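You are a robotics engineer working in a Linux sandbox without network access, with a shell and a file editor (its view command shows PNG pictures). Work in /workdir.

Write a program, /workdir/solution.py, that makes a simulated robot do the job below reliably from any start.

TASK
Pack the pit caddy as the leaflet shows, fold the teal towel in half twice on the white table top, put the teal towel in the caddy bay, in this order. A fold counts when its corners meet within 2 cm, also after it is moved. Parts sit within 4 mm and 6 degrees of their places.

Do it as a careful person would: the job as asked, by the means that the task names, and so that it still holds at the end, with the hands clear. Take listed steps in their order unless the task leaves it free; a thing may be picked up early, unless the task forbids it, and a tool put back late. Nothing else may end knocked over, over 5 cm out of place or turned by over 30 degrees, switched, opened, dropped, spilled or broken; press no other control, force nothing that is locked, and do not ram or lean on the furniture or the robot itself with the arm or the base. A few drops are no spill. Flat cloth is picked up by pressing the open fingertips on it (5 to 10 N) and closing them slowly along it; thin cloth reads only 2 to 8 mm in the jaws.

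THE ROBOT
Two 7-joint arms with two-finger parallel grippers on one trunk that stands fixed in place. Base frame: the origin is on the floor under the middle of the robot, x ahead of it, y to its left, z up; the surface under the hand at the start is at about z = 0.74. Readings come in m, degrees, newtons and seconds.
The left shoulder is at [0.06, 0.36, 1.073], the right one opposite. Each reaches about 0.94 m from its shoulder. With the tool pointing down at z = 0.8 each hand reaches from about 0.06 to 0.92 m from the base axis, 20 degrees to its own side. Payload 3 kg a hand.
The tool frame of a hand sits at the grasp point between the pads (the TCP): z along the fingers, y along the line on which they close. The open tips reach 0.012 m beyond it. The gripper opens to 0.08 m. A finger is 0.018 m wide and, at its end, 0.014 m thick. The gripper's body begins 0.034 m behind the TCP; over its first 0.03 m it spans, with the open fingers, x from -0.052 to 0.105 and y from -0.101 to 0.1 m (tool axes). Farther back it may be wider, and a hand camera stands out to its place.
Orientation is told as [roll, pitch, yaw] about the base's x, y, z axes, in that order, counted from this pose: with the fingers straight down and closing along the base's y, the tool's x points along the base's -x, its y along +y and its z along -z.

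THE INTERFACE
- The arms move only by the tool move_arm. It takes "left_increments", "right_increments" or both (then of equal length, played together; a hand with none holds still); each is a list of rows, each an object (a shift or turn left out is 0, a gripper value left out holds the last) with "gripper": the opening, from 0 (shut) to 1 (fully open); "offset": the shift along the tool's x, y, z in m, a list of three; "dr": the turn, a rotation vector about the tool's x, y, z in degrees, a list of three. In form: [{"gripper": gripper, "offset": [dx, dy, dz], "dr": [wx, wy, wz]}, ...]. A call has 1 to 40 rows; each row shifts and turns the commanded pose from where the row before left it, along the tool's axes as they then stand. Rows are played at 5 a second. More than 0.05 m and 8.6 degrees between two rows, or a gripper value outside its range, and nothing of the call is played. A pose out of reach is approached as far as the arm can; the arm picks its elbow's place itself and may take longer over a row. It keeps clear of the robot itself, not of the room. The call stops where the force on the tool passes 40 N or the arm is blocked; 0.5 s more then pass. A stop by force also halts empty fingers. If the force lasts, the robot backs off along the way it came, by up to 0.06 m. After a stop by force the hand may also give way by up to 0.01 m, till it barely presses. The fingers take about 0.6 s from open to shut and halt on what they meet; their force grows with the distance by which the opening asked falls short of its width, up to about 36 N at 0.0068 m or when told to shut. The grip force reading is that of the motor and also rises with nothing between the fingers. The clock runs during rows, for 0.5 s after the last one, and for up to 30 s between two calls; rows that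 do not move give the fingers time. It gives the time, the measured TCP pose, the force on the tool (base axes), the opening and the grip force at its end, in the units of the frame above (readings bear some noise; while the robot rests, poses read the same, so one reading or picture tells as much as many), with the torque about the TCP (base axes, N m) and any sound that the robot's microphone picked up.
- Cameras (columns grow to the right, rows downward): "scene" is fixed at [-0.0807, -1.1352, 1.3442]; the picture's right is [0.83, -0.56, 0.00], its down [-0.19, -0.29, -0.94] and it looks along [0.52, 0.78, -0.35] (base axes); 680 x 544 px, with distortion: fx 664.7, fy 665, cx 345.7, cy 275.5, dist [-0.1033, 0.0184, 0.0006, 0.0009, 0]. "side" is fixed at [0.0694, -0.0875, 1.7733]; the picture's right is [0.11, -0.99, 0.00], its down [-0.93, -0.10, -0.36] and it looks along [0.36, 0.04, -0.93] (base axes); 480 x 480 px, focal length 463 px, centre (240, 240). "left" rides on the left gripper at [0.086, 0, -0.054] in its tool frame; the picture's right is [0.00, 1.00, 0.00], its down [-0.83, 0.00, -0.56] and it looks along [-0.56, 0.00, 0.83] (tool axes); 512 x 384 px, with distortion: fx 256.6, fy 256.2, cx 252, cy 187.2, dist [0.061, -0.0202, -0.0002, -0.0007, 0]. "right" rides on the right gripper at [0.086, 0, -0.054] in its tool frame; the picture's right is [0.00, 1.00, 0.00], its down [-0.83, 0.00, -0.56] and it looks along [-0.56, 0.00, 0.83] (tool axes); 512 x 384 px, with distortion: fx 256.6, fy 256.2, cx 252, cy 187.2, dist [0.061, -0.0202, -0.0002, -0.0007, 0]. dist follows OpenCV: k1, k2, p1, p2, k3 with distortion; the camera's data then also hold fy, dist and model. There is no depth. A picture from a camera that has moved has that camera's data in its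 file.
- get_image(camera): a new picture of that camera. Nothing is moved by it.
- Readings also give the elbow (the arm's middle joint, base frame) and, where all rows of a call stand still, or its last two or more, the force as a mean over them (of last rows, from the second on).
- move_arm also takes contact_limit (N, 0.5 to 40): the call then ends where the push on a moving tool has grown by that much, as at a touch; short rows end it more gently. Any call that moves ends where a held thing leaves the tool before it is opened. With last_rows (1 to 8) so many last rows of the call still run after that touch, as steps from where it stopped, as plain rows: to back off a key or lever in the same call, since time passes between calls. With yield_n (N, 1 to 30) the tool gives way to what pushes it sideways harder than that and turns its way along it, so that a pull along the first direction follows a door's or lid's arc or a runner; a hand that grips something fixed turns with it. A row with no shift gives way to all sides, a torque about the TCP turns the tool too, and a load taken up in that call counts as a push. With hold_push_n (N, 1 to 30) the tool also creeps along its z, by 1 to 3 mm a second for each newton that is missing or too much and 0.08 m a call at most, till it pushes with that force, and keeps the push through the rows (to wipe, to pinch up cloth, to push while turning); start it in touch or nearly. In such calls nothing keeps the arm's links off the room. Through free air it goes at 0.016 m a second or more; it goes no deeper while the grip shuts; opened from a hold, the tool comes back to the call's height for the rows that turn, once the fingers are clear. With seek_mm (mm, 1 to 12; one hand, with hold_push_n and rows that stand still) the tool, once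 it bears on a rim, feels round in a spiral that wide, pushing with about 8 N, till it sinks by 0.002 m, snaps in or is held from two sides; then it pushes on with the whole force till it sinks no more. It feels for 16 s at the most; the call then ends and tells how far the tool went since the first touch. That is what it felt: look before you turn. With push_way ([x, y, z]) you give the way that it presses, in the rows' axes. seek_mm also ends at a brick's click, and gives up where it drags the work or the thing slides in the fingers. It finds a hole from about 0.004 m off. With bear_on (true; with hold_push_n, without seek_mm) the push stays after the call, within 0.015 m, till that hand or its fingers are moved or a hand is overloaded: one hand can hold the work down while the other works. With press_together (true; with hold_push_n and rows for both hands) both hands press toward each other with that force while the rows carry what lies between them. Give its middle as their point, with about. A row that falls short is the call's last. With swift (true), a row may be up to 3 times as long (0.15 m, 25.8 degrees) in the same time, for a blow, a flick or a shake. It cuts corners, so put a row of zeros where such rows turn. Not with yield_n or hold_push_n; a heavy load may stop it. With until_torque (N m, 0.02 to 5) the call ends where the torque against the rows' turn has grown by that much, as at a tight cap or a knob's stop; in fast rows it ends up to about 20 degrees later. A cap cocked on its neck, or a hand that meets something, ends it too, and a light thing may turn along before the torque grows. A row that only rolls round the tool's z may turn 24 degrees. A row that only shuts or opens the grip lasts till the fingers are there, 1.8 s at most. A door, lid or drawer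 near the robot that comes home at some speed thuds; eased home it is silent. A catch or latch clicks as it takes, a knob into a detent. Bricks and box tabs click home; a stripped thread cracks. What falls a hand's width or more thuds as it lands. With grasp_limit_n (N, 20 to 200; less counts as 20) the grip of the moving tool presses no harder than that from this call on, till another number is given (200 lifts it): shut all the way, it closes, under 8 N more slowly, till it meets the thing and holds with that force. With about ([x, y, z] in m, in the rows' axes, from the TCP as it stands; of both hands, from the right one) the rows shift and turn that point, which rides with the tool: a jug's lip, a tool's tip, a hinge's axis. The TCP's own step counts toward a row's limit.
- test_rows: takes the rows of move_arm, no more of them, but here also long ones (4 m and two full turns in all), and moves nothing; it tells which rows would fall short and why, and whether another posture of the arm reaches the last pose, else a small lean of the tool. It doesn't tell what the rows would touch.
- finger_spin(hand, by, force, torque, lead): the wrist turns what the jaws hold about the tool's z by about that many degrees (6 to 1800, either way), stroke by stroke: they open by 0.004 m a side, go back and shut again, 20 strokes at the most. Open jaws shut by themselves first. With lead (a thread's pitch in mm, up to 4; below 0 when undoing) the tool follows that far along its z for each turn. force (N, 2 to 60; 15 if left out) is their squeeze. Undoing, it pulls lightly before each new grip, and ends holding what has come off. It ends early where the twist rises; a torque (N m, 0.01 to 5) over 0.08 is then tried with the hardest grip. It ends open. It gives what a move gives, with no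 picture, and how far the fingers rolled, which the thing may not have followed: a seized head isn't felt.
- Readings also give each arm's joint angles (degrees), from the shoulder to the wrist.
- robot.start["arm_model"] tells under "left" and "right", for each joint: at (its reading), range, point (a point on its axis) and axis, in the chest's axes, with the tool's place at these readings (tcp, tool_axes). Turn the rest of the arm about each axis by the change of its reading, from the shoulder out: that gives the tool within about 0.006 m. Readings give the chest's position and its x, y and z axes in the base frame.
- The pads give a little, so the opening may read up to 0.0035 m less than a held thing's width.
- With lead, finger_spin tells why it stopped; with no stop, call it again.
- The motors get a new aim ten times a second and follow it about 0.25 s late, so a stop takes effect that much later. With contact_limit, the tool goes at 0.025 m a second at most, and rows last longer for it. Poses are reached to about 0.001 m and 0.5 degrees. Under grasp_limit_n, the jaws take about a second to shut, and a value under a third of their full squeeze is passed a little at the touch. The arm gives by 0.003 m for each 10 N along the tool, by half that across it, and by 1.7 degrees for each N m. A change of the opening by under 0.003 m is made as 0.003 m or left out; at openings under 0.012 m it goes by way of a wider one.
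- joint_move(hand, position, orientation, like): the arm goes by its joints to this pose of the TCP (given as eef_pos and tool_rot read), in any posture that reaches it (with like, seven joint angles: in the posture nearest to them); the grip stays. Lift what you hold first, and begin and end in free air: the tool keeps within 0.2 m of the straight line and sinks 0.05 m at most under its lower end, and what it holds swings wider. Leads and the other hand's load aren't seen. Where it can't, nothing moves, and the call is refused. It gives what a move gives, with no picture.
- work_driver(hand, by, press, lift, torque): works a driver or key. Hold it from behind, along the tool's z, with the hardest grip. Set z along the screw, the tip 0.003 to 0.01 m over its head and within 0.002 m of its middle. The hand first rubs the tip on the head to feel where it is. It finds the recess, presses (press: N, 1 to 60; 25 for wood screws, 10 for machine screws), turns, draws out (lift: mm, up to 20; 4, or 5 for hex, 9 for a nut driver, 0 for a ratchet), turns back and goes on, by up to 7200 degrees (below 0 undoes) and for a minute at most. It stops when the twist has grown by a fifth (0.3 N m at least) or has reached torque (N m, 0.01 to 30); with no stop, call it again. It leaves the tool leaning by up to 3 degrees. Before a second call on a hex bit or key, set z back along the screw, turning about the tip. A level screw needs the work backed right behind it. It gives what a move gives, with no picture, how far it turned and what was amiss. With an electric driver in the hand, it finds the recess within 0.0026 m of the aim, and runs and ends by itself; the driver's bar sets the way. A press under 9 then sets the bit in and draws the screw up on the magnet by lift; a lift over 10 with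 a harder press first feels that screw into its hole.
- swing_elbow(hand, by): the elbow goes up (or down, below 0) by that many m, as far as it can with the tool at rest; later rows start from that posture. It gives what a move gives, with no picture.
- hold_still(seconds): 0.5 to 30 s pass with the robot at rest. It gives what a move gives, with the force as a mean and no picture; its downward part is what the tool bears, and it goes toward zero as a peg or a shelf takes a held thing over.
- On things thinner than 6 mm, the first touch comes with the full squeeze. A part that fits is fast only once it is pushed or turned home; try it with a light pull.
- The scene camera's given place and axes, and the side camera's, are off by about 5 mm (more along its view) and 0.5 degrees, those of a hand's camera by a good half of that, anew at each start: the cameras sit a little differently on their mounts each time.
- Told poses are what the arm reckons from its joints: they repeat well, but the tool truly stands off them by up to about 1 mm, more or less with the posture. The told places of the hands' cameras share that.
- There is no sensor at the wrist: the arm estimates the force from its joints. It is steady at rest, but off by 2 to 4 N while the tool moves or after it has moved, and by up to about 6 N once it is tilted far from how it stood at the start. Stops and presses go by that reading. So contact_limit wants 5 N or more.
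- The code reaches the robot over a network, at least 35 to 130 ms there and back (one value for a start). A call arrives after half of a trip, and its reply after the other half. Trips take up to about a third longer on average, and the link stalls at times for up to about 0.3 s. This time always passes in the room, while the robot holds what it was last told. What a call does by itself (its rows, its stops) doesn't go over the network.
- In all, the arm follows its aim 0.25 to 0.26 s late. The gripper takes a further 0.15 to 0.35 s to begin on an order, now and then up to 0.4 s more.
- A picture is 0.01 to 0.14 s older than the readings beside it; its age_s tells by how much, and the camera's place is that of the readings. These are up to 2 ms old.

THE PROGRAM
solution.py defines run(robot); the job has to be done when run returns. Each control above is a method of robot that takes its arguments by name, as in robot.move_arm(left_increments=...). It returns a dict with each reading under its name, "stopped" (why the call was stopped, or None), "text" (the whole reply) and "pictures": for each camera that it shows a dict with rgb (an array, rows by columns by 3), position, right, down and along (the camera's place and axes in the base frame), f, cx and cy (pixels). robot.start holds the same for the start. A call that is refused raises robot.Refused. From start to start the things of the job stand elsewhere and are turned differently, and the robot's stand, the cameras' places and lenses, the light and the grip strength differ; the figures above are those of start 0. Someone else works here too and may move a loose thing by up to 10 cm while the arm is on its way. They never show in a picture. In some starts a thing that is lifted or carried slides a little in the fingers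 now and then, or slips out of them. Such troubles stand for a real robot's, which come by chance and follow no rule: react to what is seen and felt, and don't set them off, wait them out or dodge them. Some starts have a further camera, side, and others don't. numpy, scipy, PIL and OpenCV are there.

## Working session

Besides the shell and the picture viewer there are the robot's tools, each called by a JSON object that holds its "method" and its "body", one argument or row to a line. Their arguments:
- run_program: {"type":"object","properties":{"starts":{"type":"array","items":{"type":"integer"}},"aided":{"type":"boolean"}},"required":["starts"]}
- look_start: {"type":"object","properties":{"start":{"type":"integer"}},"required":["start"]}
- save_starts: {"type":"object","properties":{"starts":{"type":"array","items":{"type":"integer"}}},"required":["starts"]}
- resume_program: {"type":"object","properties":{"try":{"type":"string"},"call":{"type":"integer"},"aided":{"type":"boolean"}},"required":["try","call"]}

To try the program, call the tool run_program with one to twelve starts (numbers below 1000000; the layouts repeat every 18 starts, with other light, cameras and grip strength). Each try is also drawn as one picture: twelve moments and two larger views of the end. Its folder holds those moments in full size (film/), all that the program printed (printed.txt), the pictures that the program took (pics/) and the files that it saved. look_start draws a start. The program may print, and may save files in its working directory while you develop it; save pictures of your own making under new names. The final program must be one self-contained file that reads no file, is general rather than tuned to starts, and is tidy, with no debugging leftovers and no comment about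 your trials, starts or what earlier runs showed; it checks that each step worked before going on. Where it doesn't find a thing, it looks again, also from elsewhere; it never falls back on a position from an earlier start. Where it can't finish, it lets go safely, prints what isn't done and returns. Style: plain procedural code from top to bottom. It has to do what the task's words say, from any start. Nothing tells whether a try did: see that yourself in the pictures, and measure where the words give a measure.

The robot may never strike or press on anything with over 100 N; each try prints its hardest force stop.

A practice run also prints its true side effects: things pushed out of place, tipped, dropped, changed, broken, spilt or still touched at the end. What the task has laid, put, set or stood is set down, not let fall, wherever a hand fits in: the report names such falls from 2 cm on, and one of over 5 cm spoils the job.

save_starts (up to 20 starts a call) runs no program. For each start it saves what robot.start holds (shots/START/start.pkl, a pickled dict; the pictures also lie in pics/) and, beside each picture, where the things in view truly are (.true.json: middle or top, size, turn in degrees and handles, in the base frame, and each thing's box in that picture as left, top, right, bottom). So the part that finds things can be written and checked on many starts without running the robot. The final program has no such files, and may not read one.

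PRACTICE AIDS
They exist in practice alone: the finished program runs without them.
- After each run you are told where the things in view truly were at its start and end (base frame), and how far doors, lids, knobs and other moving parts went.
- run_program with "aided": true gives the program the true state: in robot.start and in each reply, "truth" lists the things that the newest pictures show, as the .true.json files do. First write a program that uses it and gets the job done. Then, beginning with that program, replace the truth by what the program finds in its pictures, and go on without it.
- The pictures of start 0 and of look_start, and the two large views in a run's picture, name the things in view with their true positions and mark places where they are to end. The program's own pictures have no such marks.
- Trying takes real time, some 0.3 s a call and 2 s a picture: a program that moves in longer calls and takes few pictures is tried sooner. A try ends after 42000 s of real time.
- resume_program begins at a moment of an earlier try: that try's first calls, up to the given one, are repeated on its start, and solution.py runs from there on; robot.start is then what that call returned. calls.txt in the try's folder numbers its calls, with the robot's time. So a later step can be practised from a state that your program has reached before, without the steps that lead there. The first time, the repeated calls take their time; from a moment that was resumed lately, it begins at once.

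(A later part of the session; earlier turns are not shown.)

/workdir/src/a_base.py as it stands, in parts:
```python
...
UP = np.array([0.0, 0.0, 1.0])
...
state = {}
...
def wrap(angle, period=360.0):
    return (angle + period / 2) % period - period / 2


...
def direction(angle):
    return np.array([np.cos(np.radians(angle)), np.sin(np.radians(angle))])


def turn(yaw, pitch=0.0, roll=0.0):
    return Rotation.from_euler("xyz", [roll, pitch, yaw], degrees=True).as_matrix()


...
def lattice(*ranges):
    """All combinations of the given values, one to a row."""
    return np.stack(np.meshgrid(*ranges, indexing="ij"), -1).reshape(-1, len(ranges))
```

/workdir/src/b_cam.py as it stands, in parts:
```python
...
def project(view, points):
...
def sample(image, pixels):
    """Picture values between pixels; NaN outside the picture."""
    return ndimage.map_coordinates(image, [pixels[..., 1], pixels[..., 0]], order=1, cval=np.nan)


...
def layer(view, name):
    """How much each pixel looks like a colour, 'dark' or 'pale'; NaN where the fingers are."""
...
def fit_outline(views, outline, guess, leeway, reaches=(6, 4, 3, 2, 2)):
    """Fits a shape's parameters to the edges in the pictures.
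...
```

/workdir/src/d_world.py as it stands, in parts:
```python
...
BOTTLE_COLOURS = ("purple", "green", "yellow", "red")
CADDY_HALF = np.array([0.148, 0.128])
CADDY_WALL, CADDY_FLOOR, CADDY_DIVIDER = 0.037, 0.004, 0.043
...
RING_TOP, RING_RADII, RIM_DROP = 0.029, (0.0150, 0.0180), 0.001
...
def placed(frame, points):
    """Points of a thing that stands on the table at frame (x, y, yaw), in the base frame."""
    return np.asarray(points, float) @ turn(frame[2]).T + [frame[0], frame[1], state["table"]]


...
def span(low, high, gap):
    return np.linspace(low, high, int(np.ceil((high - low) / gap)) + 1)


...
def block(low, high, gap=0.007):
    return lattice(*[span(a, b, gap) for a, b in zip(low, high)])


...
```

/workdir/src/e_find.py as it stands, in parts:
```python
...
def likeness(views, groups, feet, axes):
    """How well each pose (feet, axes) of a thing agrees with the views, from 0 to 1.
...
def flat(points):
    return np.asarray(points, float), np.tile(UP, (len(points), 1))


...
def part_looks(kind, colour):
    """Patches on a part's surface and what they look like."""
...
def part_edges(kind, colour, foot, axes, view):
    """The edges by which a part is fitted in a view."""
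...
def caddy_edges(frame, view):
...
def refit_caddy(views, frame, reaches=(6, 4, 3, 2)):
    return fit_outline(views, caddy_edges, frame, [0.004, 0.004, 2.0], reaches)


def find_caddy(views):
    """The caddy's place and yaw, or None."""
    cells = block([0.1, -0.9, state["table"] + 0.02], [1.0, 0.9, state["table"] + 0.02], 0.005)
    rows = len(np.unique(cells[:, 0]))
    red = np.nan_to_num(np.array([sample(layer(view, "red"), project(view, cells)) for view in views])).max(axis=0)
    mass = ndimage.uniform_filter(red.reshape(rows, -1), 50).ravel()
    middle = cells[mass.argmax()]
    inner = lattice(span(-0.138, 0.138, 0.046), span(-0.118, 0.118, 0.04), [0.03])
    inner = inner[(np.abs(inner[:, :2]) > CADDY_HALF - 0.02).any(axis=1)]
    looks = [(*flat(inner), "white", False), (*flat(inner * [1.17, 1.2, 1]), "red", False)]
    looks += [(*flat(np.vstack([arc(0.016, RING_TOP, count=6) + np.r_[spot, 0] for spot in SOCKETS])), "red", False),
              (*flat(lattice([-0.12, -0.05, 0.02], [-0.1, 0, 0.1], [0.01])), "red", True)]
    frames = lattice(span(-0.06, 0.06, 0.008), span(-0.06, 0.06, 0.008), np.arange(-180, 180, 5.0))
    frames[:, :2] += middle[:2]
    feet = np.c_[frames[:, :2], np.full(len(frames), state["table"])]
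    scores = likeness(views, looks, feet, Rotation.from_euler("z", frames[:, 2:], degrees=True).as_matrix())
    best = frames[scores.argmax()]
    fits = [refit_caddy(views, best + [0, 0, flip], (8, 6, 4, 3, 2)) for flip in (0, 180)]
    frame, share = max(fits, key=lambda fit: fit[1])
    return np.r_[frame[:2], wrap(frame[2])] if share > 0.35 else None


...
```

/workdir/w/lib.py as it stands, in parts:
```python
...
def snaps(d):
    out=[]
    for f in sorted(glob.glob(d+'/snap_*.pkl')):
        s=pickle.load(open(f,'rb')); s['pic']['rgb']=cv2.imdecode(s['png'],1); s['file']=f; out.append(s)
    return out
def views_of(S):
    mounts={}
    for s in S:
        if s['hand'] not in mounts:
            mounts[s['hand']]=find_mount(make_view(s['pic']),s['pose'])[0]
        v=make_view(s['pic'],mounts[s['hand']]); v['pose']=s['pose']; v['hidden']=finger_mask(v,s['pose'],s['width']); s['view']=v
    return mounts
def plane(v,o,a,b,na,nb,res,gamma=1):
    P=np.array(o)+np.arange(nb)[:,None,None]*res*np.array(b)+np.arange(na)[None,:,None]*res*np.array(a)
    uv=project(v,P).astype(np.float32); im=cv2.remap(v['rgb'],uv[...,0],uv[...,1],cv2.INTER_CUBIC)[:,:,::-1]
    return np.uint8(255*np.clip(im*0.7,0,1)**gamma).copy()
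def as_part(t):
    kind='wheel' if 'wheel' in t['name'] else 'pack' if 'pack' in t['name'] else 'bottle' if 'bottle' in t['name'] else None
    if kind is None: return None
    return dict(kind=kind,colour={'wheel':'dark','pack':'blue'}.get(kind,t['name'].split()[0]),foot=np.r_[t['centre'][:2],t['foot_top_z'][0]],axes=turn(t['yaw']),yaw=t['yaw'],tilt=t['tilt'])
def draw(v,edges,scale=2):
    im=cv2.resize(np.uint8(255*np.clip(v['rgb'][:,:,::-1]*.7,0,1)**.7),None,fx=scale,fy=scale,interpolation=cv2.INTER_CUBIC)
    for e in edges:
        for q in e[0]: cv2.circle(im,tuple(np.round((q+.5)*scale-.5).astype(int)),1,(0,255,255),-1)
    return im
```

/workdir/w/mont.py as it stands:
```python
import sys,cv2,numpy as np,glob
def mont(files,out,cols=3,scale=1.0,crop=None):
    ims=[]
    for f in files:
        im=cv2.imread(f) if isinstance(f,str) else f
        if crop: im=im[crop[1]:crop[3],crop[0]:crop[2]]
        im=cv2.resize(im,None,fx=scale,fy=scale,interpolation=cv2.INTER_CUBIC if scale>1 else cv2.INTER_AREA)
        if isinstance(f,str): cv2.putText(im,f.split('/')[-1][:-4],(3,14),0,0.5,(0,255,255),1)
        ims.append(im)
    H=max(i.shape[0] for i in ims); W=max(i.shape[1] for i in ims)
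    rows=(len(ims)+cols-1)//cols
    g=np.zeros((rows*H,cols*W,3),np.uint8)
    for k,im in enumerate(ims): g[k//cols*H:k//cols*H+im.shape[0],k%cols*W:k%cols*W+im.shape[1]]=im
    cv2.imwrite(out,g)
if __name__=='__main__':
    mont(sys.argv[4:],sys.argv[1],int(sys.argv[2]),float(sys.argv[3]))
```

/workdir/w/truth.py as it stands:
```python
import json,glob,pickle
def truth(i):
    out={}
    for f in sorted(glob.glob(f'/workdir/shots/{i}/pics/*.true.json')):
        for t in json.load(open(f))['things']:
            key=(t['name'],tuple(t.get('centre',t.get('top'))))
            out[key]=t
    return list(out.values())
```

View /workdir/w/a.png

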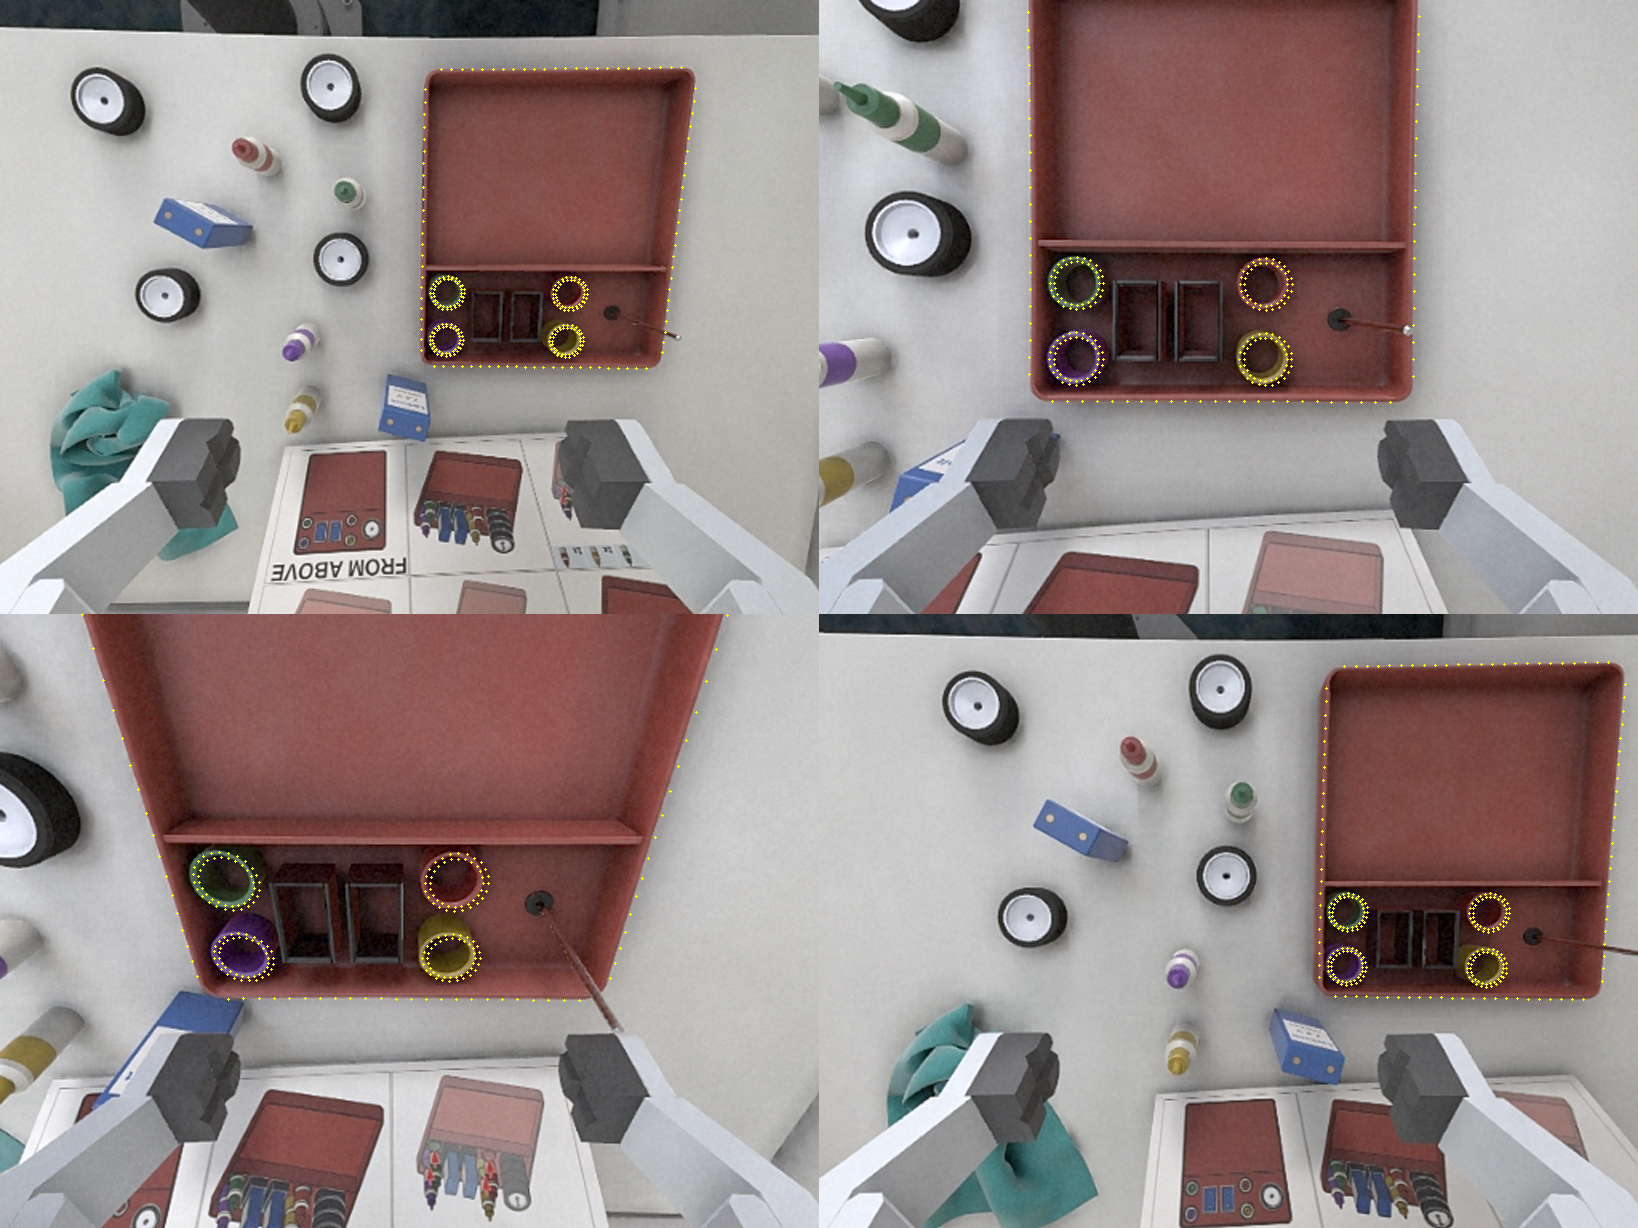

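```bash
cd /workdir && cat > w/t2.py <<'EOF'
exec(open('w/lib.py').read())
S=snaps(sys.argv[1]); views_of(S); state['table']=0.74
N={t['name']:t for s in S[:2] for t in s['truth']}
print(N['pit caddy'])
views=[S[0]['view']]
cells = block([0.1, -0.9, state["table"] + 0.02], [1.0, 0.9, state["table"] + 0.02], 0.005)
rows = len(np.unique(cells[:, 0]))
red = np.nan_to_num(np.array([sample(layer(view, "red"), project(view, cells)) for view in views])).max(axis=0)
mass = ndimage.uniform_filter(red.reshape(rows, -1), 50).ravel()
print(cells[mass.argmax()],mass.max())
v=views[0]
cv2.imwrite('w/a.png',np.hstack([np.uint8(255*np.nan_to_num(layer(v,k),nan=.5)) for k in ('red','white','dark')]))
EOF
python3 w/t2.py runs/004_start3
```

```text
{'name': 'pit caddy', 'centre': [0.46, 0.48, 0.799], 'size': [0.256, 0.296, 0.118], 'yaw': -90.0, 'tilt': 0, 'foot_top_z': [0.74, 0.858]}
[0.435 0.495 0.76 ] 0.97204
```

View /workdir/w/a.png

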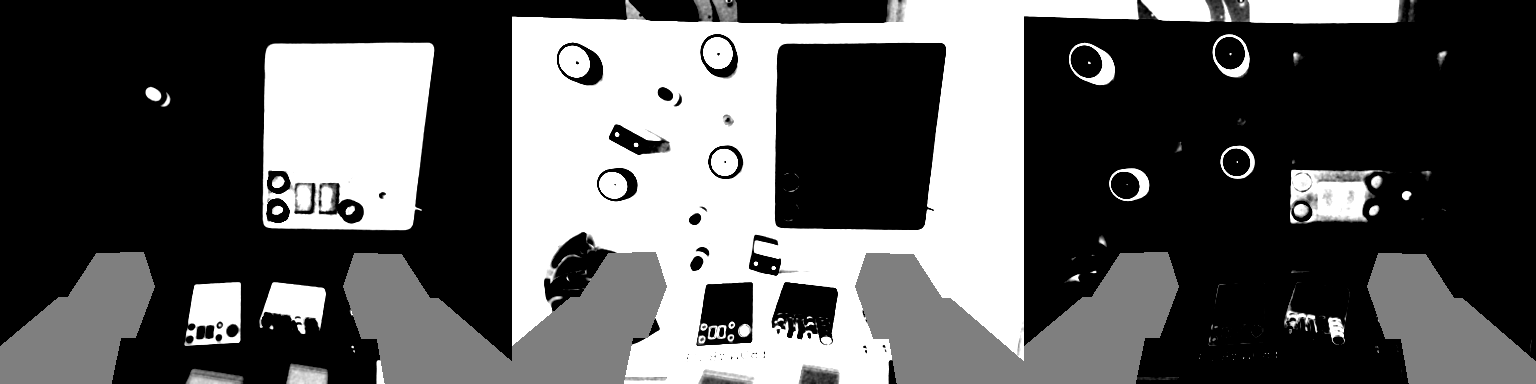

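```bash
cd /workdir && python3 - <<'EOF'
s=open('src/e_find.py').read()
a=s.index('    looks = [(*flat(inner), "white", False)'); b=s.index('    frames = lattice(span(-0.06')
s=s[:a]+'''    looks = [(*flat(inner), "white", False), (*flat(inner * [1.17, 1.2, 1]), "red", False)]
'''+s[b:]
s=s.replace('''    frames = lattice(span(-0.06, 0.06, 0.008), span(-0.06, 0.06, 0.008), np.arange(-180, 180, 5.0))''','''    frames = lattice(span(-0.06, 0.06, 0.006), span(-0.06, 0.06, 0.006), np.arange(-90, 90, 3.0))''')
s=s.replace('''    best = frames[scores.argmax()]
    fits = [refit_caddy(views, best + [0, 0, flip], (8, 6, 4, 3, 2)) for flip in (0, 180)]
    frame, share = max(fits, key=lambda fit: fit[1])
    return np.r_[frame[:2], wrap(frame[2])] if share > 0.35 else None''','''    best = frames[scores > 0.97 * scores.max()][:1]
    best = np.median(frames[(scores > 0.97 * scores.max()) & (np.abs(frames[:, 2] - best[0, 2]) < 20)], axis=0)
    fits = [refit_caddy(views, best + [0, 0, flip], (8, 6, 4, 3, 2)) for flip in (0, 180)]
    frame, share = max(fits, key=lambda fit: fit[1])
    return np.r_[frame[:2], wrap(frame[2])] if share > 0.5 else None''') 
s=s.replace('''    best = frames[scores > 0.97 * scores.max()][:1]
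    best = np.median(frames[(scores > 0.97 * scores.max()) & (np.abs(frames[:, 2] - best[0, 2]) < 20)], axis=0)
''','''    alike = np.abs(frames[:, 2] - frames[scores.argmax(), 2]) < 20
    best = np.median(frames[alike & (scores >= 0.97 * scores.max())], axis=0)
''')
open('src/e_find.py','w').write(s)
EOF
python3 w/t1.py runs/004_start3 runs/004_start0
```

```text
caddy [ 0.45868713  0.47807728 -0.39316033] [0.46, 0.48, 0.799] 0.6
 refit (array([ 0.45930251,  0.47843339, -0.24349835]), np.float64(0.7984496124031008))
 refit (array([ 0.4584012 ,  0.47816301, -0.2537237 ]), np.float64(0.782258064516129))
 refit (array([ 0.45867575,  0.47775609, -0.30665137]), np.float64(0.8295454545454546))
leaflet [0.71929348 0.40776596 0.        ] [0.70573507 0.4022685 ] 4.0 0.8
wheel dark [([0.4, 0.2], '', 0.96), ([-0.2, 0.1], '', 0.9), ([-0.8, -0.5], '', 0.9), ([-0.5, 0.0], '', 0.74)] 0.3
pack blue [([0.4, -0.0], 0.0, 0.7), ([0.4, 0.8], -1.0, 0.56), ([-4.6, -10.1], 2.2, 0.33)] 0.7
bottle purple [([-0.3, 0.4], '', 0.57)] 0.1
bottle green [([0.2, 0.9], '', 0.22)] 0.1
bottle yellow [([0.1, 0.7], '', 0.59)] 0.1
bottle red [([-0.2, -0.2], '', 0.56)] 0.3
above dark [-0.1 -0.7  0. ] [-0.3 -0.6  1.3] [0. 0.] 1.0 1.0 | near dark [-0. -0.  0.] [-0.1 -0.   0.4] [0. 0.] 1.0 1.0 | held dark [ 0.2 -0.5  0.7] [ 0.2 -0.5  0.7] [-0.   0.1] 1.0 1.0
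above dark [-0.1 -0.1  0. ] [-0.3 -0.1  1.3] [0. 0.] 1.0 1.0 | near dark [-0.1 -0.   0. ] [-0.1 -0.   0.2] [0. 0.] 1.0 1.0 | held dark [ 0.5 -0.3  0.2] [ 0.5 -0.3  0.2] [0.  0.2] 1.0 1.0
above blue [-0.4 -0.5  0. ] [-0.  -0.5 -1.3] [0. 0.] 1.0 0.99 | near blue [ 0.1 -0.5  0. ] [ 0.7 -0.5 -1.3] [0. 0.] 0.88 1.0 | held blue [ 1.1 -0.6 -1. ] [ 1.1 -0.6 -1. ] [0.8 0.1] 0.9 0.95
above blue [ 0.3 -1.1  0. ] [ 0.5 -1.1 -0.4] [0. 0.] 0.99 0.98 | near blue [ 0.7 -0.9  0. ] [ 1.1 -0.9 -1.1] [0. 0.] 0.88 1.0 | held blue [ 0.5 -0.5 -0.5] [ 0.5 -0.5 -0.5] [1.  0.1] 0.96 0.93
above purple [-0.2 -0.3  0. ] [-0.1 -0.3 -0.2] [0. 0.] 0.57 0.81 | near purple [ 0.2 -0.2  0. ] [ 0.9 -0.3 -1.2] [0. 0.] 0.66 0.96 | held purple [ 0.9 -0.9 -0.8] [ 0.9 -0.9 -0.8] [0.4 0.1] 0.7 0.8
above green [-0.2 -0.6  0. ] [-0.1 -0.6 -0.6] [0. 0.] 0.56 0.75 | near green [-0.1 -0.3  0. ] [ 0.2 -0.3 -0.7] [0. 0.] 0.57 0.8 | held green [ 0.3 -0.3  0.7] [ 0.3 -0.3  0.7] [-0.3  0. ] 0.7 0.61
above yellow [-0.  -0.3  0. ] [-0.3 -0.3  1. ] [0. 0.] 0.53 0.85 | near yellow [-0.1 -0.5  0. ] [ 0.2 -0.6 -0.7] [0. 0.] 0.73 0.97 | held yellow [ 0.9 -0.7 -0.1] [ 0.9 -0.7 -0.1] [-0.3  0.2] 0.68 0.61
above red [-0.5 -1.   0. ] [-0.8 -1.   0.9] [0. 0.] 0.66 0.8 | near red [-0.1 -0.8  0. ] [-0.4 -0.8  0.6] [0. 0.] 0.7 0.95 | held red [ 0.1 -1.   0.9] [ 0.1 -1.   0.9] [-0.9  0.2] 0.67 0.99
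caddy [ 0.45991038  0.17973279 -0.50430632] [0.46, 0.18, 0.799] 0.4
 refit (array([ 0.45959724,  0.17866806, -0.24024504]), np.float64(0.7701149425287356))
 refit (array([ 0.45970159,  0.17837654, -0.03996294]), np.float64(0.752))
 refit (array([ 0.45919531,  0.17850553, -0.21819088]), np.float64(0.8409090909090909))
leaflet [  0.93896739   0.36683511 -26.        ] [0.69855879 0.1266322 ] 2.0 0.7
wheel dark [([-0.7, 1.2], '', 0.75), ([-0.2, 1.0], '', 0.74), ([-0.6, 0.3], '', 0.69), ([-1.0, 0.5], '', 0.69)] 0.2
pack blue [([-2.0, 1.8], 1.0, 0.7), ([-0.3, 1.1], -1.6, 0.52)] 0.6
bottle purple [([0.3, -0.3], '', 0.22)] 0.1
bottle green [([-0.2, 0.1], '', 0.19)] 0.1
bottle yellow [([-0.0, 0.7], '', 0.42)] 0.1
bottle red [([-0.8, 0.1], '', 0.55)] 0.3
above dark [ 0.3 -1.1  0. ] [-0.5 -1.1  4.2] [0. 0.] 1.0 1.0 | near dark [ 0.9 -0.6  0. ] [ 0.4 -0.6  1.7] [0. 0.] 1.0 1.0 | held dark [1.2 0.5 1.1] [1.2 0.5 1.1] [ 0.1 -0.1] 1.0 1.0
above dark [0.9 0.7 0. ] [0.2 0.7 3.8] [0. 0.] 1.0 1.0 | near dark [1.6 0.9 0. ] [1.1 0.9 1.6] [0. 0.] 1.0 1.0 | held dark [0.5 1.  1.5] [0.5 1.  1.5] [ 0.4 -0.2] 1.0 1.0
above dark [-1.7 -1.   0. ] [-2.4 -1.   3.8] [0. 0.] 1.0 1.0 | near dark [-0.9 -0.7  0. ] [-1.4 -0.7  1.5] [0. 0.] 1.0 1.0 | held dark [ 0.5 -0.3  1.4] [ 0.5 -0.3  1.4] [ 0.2 -0.1] 1.0 1.0
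above dark [-1.3 -0.9  0. ] [-1.9 -0.9  3.6] [0. 0.] 1.0 1.0 | near dark [-0.3 -0.4  0. ] [-0.6 -0.4  1. ] [0. 0.] 1.0 1.0 | held dark [ 0.9 -0.2  1.6] [ 0.9 -0.2  1.6] [ 0.2 -0.1] 1.0 1.0
above blue [-0.3  0.4  0. ] [-0.1  0.4 -0.4] [0. 0.] 0.82 0.94 | near blue [0.5 0.5 0. ] [ 0.8  0.5 -0.3] [0. 0.] 0.96 0.98 | held blue [-0.   0.7 -0.5] [-0.   0.7 -0.5] [1.5 0.4] 0.83 0.92
above blue [-0.8  0.5  0. ] [-0.4  0.5 -0.7] [0. 0.] 0.8 0.94 | near blue [-0.2  0.4  0. ] [ 0.7  0.7 -1.1] [0. 0.] 0.78 0.98 | held blue [-2.6  1.2  0.4] [-2.6  1.2  0.4] [2.4 0. ] 0.43 0.67
above purple [0.2 0.7 0. ] [ 0.6  0.7 -1.3] [0. 0.] 0.62 0.83 | near purple [1.2 1.1 0. ] [ 2.9  0.9 -3.1] [0. 0.] 0.64 0.98 | held purple [ 0.2 -0.5  3.3] [ 0.2 -0.5  3.3] [-1.1  0.2] 0.79 1.0
above green [0.1 0.7 0. ] [ 0.2  0.7 -0.5] [0. 0.] 0.5 0.6 | near green [0.5 0.4 0. ] [ 1.1  0.5 -1.3] [0. 0.] 0.57 0.58 | held green [ 0.5 -0.8  1.2] [ 0.5 -0.8  1.2] [-0.2  0.1] 0.76 0.71
above yellow [1.  0.1 0. ] [0.6 0.1 1.2] [0. 0.] 0.49 0.84 | near yellow [ 1.7 -0.1  0. ] [ 1.3 -0.1  0.7] [0. 0.] 0.71 0.95 | held yellow [ 1.2 -0.6  1.4] [ 1.2 -0.6  1.4] [-0.5  0.1] 0.8 1.0
above red [0.3 1.  0. ] [0.1 1.  0.7] [0. 0.] 0.64 0.85 | near red [1.1 1.1 0. ] [ 1.6  1.1 -1.1] [0. 0.] 0.78 0.98 | held red [ 1.4 -0.   2.8] [ 1.4 -0.   2.8] [-1.3 -0.1] 0.67 1.0
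```

```bash
cd /workdir && cat > w/t2.py <<'EOF'
exec(open('w/lib.py').read())
for d in sys.argv[1:]:
    S=snaps(d); state['table']=0.74
    last=None
    for s in S:
        c=[t for t in s['truth'] if t['name']=='pit caddy']
        if c and (c[0]['centre'],c[0]['yaw'])!=last: last=(c[0]['centre'],c[0]['yaw']); print(s['file'][-7:],s['tag'],last)
    s=S[-1]; c=[t for t in s['truth'] if t['name']=='pit caddy'][0]
    for t in s['truth']:
        p=as_part(t)
        if p: print(t['name'],((p['foot']-np.r_[c['centre'][:2],.74])@turn(c['yaw']+90)*1e3).round(1),t['tilt'])
EOF
python3 w/t2.py runs/004_start3 runs/004_start0
```

```text
001.pkl first ([0.46, 0.48, 0.799], -90.0)
010.pkl after ([0.461, 0.482, 0.799], -90.0)
white dish wheel [-137. -223.    0.] 0
white dish wheel [95. 88. 29.] 0
white dish wheel [  34. -217.    0.] 0
white dish wheel [94. 88.  4.] 0
red oil bottle [68. 28.  4.] 0
yellow oil bottle [120.  28.   4.] 0
green oil bottle [  68. -102.    4.] 0
purple oil bottle [ 120. -102.    4.] 0
short race pack [ 95. -58.   4.] 0
short race pack [ 94. -16.   4.] 0
001.pkl first ([0.46, 0.18, 0.799], -90.0)
010.pkl after ([0.46, 0.182, 0.799], -90.0)
016.pkl after ([0.461, 0.182, 0.799], -90.0)
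022.pkl after ([0.456, 0.186, 0.799], -90.0)
028.pkl after ([0.458, 0.188, 0.799], -90.0)
034.pkl after ([0.463, 0.187, 0.799], -89.0)
052.pkl after ([0.464, 0.184, 0.799], -89.0)
058.pkl after ([0.464, 0.181, 0.799], -89.0)
064.pkl after ([0.467, 0.178, 0.799], -90.0)
white dish wheel [93. 89.  4.] 0
white dish wheel [94. 89. 29.] 0
white dish wheel [94. 89. 54.] 0
white dish wheel [94. 89. 79.] 0
red oil bottle [67. 30.  3.] 4
yellow oil bottle [121.  30.   4.] 4
green oil bottle [  89. -113.   16.] 42
purple oil bottle [ 120. -102.    4.] 0
short race pack [113. -58.  22.] 76
short race pack [93.  3. 22.] 33
```

```bash
cd /workdir && cat > w/t2.py <<'EOF'
exec(open('w/lib.py').read())
np.set_printoptions(suppress=True,precision=2,linewidth=200)
for d in sys.argv[1:]:
    S=snaps(d); M=views_of(S); state['table']=0.74
    c=[t for t in S[0]['truth'] if t['name']=='pit caddy'][0]['centre']; c=np.r_[c[:2],0]
    V=[s['view'] for s in S[:9] if s['hand']=='left' and s['tag'] in('first','caddy','survey','held')]
    def outline(p,view):
        global RINGS,RING_RADII,RING_TOP,CADDY_HALF,RIM_DROP
        RINGS={k:p[3+2*i:5+2*i]/1e3 for i,k in enumerate(('yellow','red','purple','green'))}
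        RING_RADII=p[11:13]/1e3; RING_TOP=p[13]/1e3; CADDY_HALF=p[14:16]/1e3; RIM_DROP=p[16]/1e3
        return caddy_edges(c+p[:3]*[1e-3,1e-3,1],view)
    g=np.r_[0,0,0,120,28,68,28,120,-102,68,-102,15,18,29,148,128,1]
    p,sh=fit_outline(V,outline,g,np.r_[2,2,1,[2]*8,1,1,2,2,2,2])
    print(len(V),p,sh)
    p,sh=fit_outline(V,outline,g,np.r_[2,2,1,[0]*8,1,1,2,2,2,2])
    print(len(V),p,sh)
    outline(g,V[0])
    for v in V: print(refit_caddy([v],c)[0]-c)
    v=S[2]['view']
    im=plane(v,[c[0]+.035,c[1]-.135,.74+.036],[0,1,0],[1,0,0],1350,600,.0002,.6)
    for y in range(-130,131,10): cv2.line(im,((y+135)*5,0),((y+135)*5,12),(0,255,255),1)
    cv2.imwrite('w/a.png',im)
EOF
python3 w/t2.py runs/004_start0 runs/004_start3
```

```text
5 [   0.8     0.06    0.11  119.32   27.75   67.64   27.89  119.44 -102.03   67.56 -102.04   14.25   18.03   28.22  147.72  127.47    0.87] 0.9085714285714286
5 [   0.45    0.01    0.09  120.     28.     68.     28.    120.   -102.     68.   -102.     14.27   18.03   28.02  147.76  127.37    0.72] 0.913469387755102
[ 0.    0.   -0.16]
[ 0.  -0.   0.1]
[0.   0.   0.06]
[-0.   -0.    0.22]
[0.   0.   0.14]
5 [   0.15   -0.38    0.05  119.56   27.78   67.73   27.79  119.5  -102.08   67.63 -102.07   14.44   17.82   27.3   147.67  127.73    1.88] 0.9164619164619164
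5 [  -0.1    -0.43   -0.    120.     28.     68.     28.    120.   -102.     68.   -102.     14.46   17.83   27.11  147.69  127.65    1.75] 0.9215044971381848
[-0.   -0.    0.01]
[-0.   -0.    0.06]
[-0.   -0.    0.02]
[-0.   -0.    0.08]
[-0.    0.    0.16]
```

View /workdir/w/a.png

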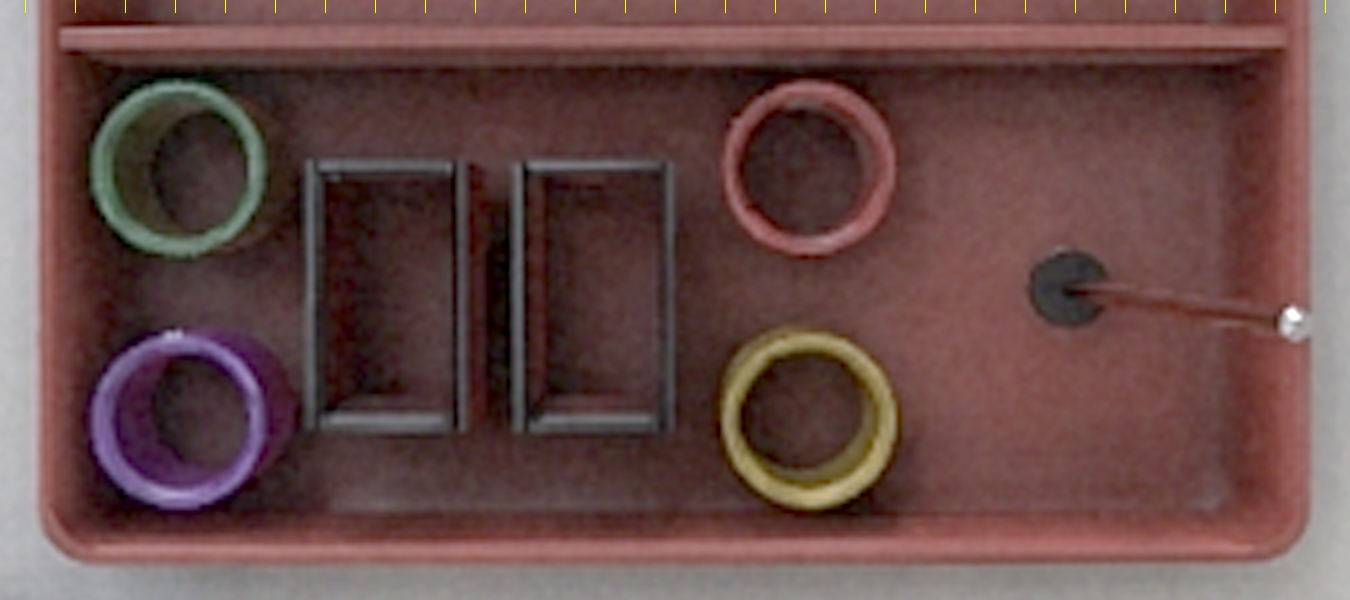

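```bash
cd /workdir && python3 - <<'EOF'
s=open('src/d_world.py').read()
a=s.index('CADDY_HALF ='); b=s.index('BAY =')
s=s[:a]+'''CADDY_HALF = np.array([0.1477, 0.1276])
CADDY_WALL, CADDY_FLOOR, CADDY_DIVIDER = 0.037, 0.004, 0.042
POST, POST_TOP = np.array([0.094, 0.088]), 0.118
SOCKETS, SOCKET_TOP = (np.array([0.094, -0.016]), np.array([0.094, -0.058])), 0.036
RINGS = {"yellow": np.array([0.120, 0.028]), "red": np.array([0.068, 0.028]),
         "purple": np.array([0.120, -0.102]), "green": np.array([0.068, -0.102])}
RING_TOP, RING_RADII, RIM_DROP = 0.028, (0.0144, 0.0180), 0.001
'''+s[b:]
open('src/d_world.py','w').write(s)
EOF
cat > w/t2.py <<'EOF'
exec(open('w/lib.py').read())
ims=[]
for d in sys.argv[1:]:
    S=snaps(d); M=views_of(S); state['table']=0.74
    l=[t for t in S[0]['truth'] if t['name']=='leaflet'][0]; print(l)
    f=np.r_[np.array(l['centre'][:2])-0.0965*direction(l['yaw']+90),l['yaw']+90]
    R=turn(f[2])
    for i in (0,4):
        v=S[i]['view']
        im=plane(v,placed(f,[.5*.32,.25,.866*.32]),R@[0,-1,0],R@[-.5,0,-.866],500,360,.001,.7)
        for y in range(0,500,50): cv2.line(im,(y,0),(y,360),(0,255,255),1)
        for y in range(20,360,50): cv2.line(im,(0,y),(500,y),(0,255,255),1)
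        ims.append(im)
cv2.imwrite('w/a.png',np.vstack([np.hstack(ims[:2]),np.hstack(ims[2:])]))
EOF
python3 w/t2.py runs/004_start0 runs/004_start3
```

```text
{'name': 'leaflet', 'centre': [0.795, 0.13, 0.873], 'size': [0.42, 0.193, 0.265], 'yaw': -88.0, 'tilt': 0, 'foot_top_z': [0.74, 1.005]}
{'name': 'leaflet', 'centre': [0.802, 0.409, 0.873], 'size': [0.42, 0.193, 0.265], 'yaw': -86.0, 'tilt': 0, 'foot_top_z': [0.74, 1.005]}
```

View /workdir/w/a.png

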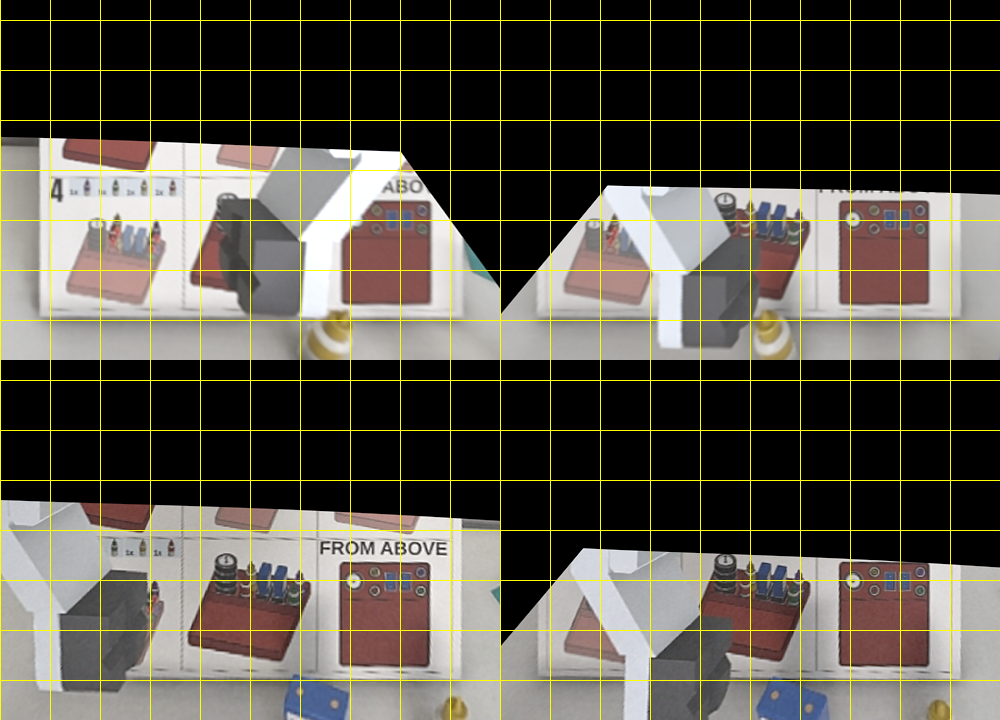

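```bash
cd /workdir && cat > w/t2.py <<'EOF'
exec(open('w/lib.py').read())
np.set_printoptions(suppress=True,precision=2,linewidth=200)
rows=[]
for d in sys.argv[1:]:
    S=snaps(d); M=views_of(S); state['table']=0.74
    T=[p for p in map(as_part,S[4]['truth']) if p and p['kind']=='bottle']
    for tag in (4,5,'near'):
      ims=[]
      for p in T:
        if tag=='near': s=min([s for s in S if s['tag']=='near'],key=lambda s:np.linalg.norm(s['pose'][:2]-p['foot'][:2]))
        else: s=S[tag]
        v=s['view']
        g=[float(likeness([v],[gr],p['foot'][None],p['axes'][None])[0]) for gr in part_looks('bottle',p['colour'])]
        q=project(v,p['foot']+UP*.045); r=int(.06*256/np.linalg.norm(p['foot']+UP*.045-v['at'])); sc=100/r
        im=draw(v,part_edges('bottle',p['colour'],p['foot'],p['axes'],v),sc)
        im=cv2.getRectSubPix(im,(200,200),tuple(map(float,(q+.5)*sc)))
        layer(v,'white'); c=project(v,p['foot']+UP*.068); hsv=v['maps']['hsv'][int(np.clip(c[1],0,383)),int(np.clip(c[0],0,511))]
        print(tag,p['colour'],np.array(g),hsv,end=' | ')
        ims.append(im)
      print(); rows.append(np.hstack(ims))
cv2.imwrite('w/a.png',np.hstack([np.vstack(rows[:3]),np.vstack(rows[3:])]))
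for i in range(18):
    t=[t for t in truth(i) if 'towel' in t['name']][0]; print(i,t['foot_top_z'],t['size'],end=';')
EOF
python3 w/t2.py runs/004_start0 runs/004_start3
```

```text
4 red [0.98 1.   0.94] [1.73 0.62 0.46] | 4 yellow [0.99 1.   0.91] [43.68  0.73  0.65] | 4 green [0.55 0.65 0.96] [129.76   0.36   0.34] | 4 purple [0.9  0.97 0.88] [266.88   0.54   0.62] | 
5 red [0.98 1.   1.  ] [1.2  0.61 0.58] | 5 yellow [0.89 0.88 0.99] [43.7   0.64  0.64] | 5 green [0.63 0.74 0.97] [130.93   0.4    0.36] | 5 purple [0.66 0.98 0.66] [264.22   0.54   0.64] | 
near red [1.   1.   0.98] [2.39 0.7  0.53] | near yellow [1.   1.   0.93] [44.07  0.64  0.69] | near green [0.73 0.79 0.99] [128.98   0.42   0.36] | near purple [0.97 0.99 0.99] [267.83   0.59   0.56] | 
4 red [0.97 1.   0.87] [2.22 0.69 0.37] | 4 yellow [0.99 1.   0.88] [43.58  0.68  0.72] | 4 green [0.75 0.76 1.  ] [131.62   0.39   0.3 ] | 4 purple [0.98 1.   0.92] [267.18   0.56   0.66] | 
5 red [0.99 1.   0.99] [1.63 0.63 0.54] | 5 yellow [0.99 0.99 1.  ] [44.24  0.62  0.75] | 5 green [0.66 0.71 0.98] [134.06   0.38   0.39] | 5 purple [0.94 0.96 0.99] [265.65   0.55   0.61] | 
near red [1.   1.   0.97] [2.15 0.69 0.45] | near yellow [1.   1.   0.97] [43.01  0.71  0.58] | near green [0.86 0.9  0.97] [130.51   0.41   0.34] | near purple [1.   1.   0.97] [265.69   0.6    0.52] | Traceback (most recent call last):
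  File "/workdir/w/t2.py", line 23, in <module>
    t=[t for t in truth(i) if 'towel' in t['name']][0]; print(i,t['foot_top_z'],t['size'],end=';')
                                                                ~^^^^^^^^^^^^^^
KeyError: 'foot_top_z'
```

View /workdir/w/a.png

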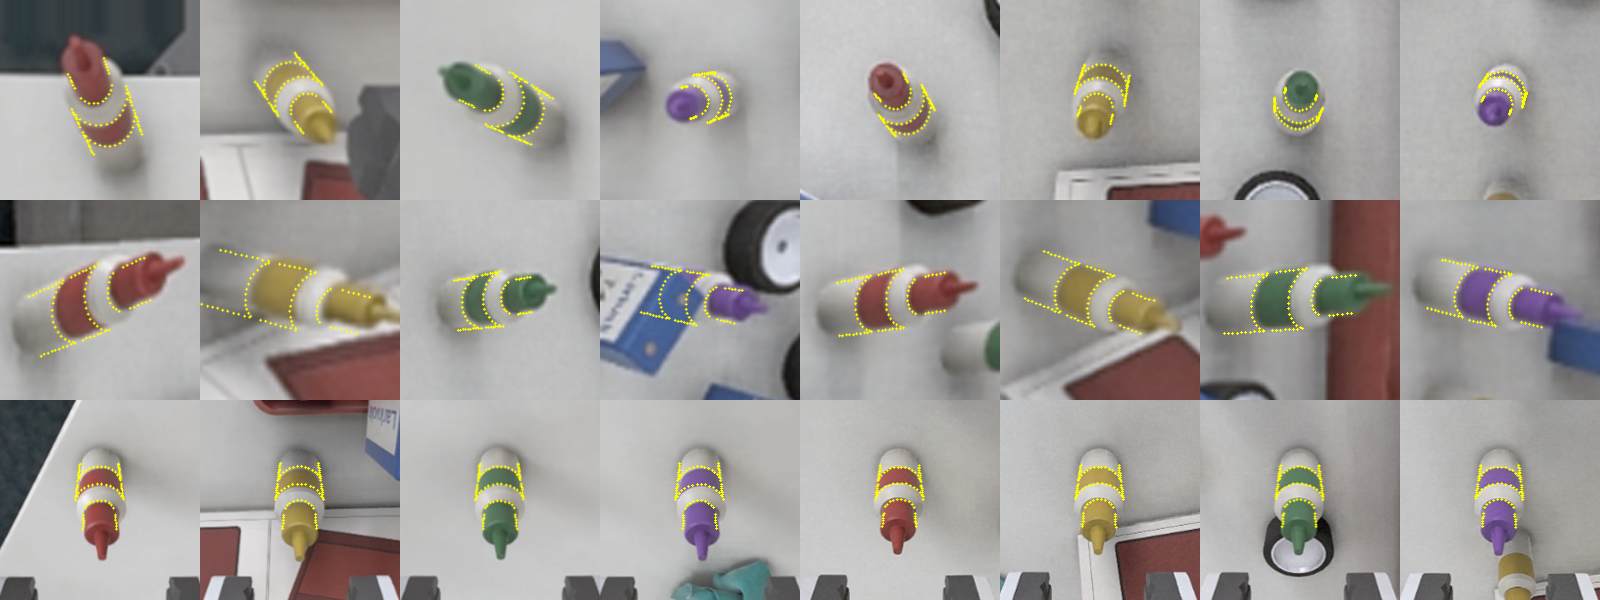

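```bash
cd /workdir && python3 - <<'EOF'
import sys; sys.path.insert(0,'w')
from truth import truth
for i in (0,5): print([t for t in truth(i) if 'towel' in t['name']][0]); 
print([t for t in truth(0) if 'shirt' in t['name'].lower()])
EOF
cat runs/004_start0/calls.txt | head -5; ls runs/004_start0/pics | head -8; cat runs/004_start0/pics/$(ls runs/004_start0/pics | grep json | sed -n 6p)
```

```text
{'name': 'teal towel', 'centre': [0.697, -0.257, 0.759], 'corners': [[0.599, -0.251, 0.768], [0.67, -0.337, 0.766], [0.801, -0.264, 0.751], [0.756, -0.135, 0.741]], 'top_z': 0.805, 'own_corners': [[0.663, -0.213, 0.744], [0.61, -0.301, 0.741], [0.785, -0.3, 0.741], [0.756, -0.135, 0.741]], 'lies_open': 0.24, 'box': [286, 121, 366, 198]}
{'name': 'teal towel', 'centre': [0.742, -0.288, 0.76], 'corners': [[0.644, -0.312, 0.741], [0.836, -0.367, 0.741], [0.862, -0.216, 0.749], [0.679, -0.23, 0.753]], 'top_z': 0.801, 'own_corners': [[0.724, -0.264, 0.749], [0.644, -0.312, 0.741], [0.836, -0.367, 0.741], [0.815, -0.204, 0.742]], 'lies_open': 0.23, 'box': [214, 341, 303, 418]}
[{'name': 'yellow club t-shirt', 'centre': [0.475, -0.608, 0.776], 'corners': [[0.379, -0.59, 0.751], [0.527, -0.713, 0.745], [0.566, -0.675, 0.757], [0.414, -0.505, 0.746]], 'top_z': 0.865, 'own_corners': [[0.396, -0.607, 0.742], [0.468, -0.597, 0.742], [0.522, -0.7, 0.741], [0.42, -0.525, 0.741]], 'lies_open': 0.19, 'neck': [0.556, -0.62, 0.745], 'box': [436, 225, 480, 300]}]
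1 2.6 s move_arm
2 2.7 s get_image
3 2.8 s get_image
4 5.8 s move_arm
5 7.6 s move_arm
000_left.json
000_left.png
000_right.json
000_right.png
000_scene.json
000_scene.png
000_side.json
000_side.png
{"position": [0.4662, -0.2003, 1.2051], "right": [0.0037, 1.0, 0.0005], "down": [0.9869, -0.0038, 0.1616], "along": [0.1616, -0.0002, -0.9869], "f": 256.6, "cx": 252.0, "cy": 187.2, "fy": 256.2, "dist": [0.061, -0.0202, -0.0002, -0.0007, 0], "model": "radial", "age_s": 0.075}
```

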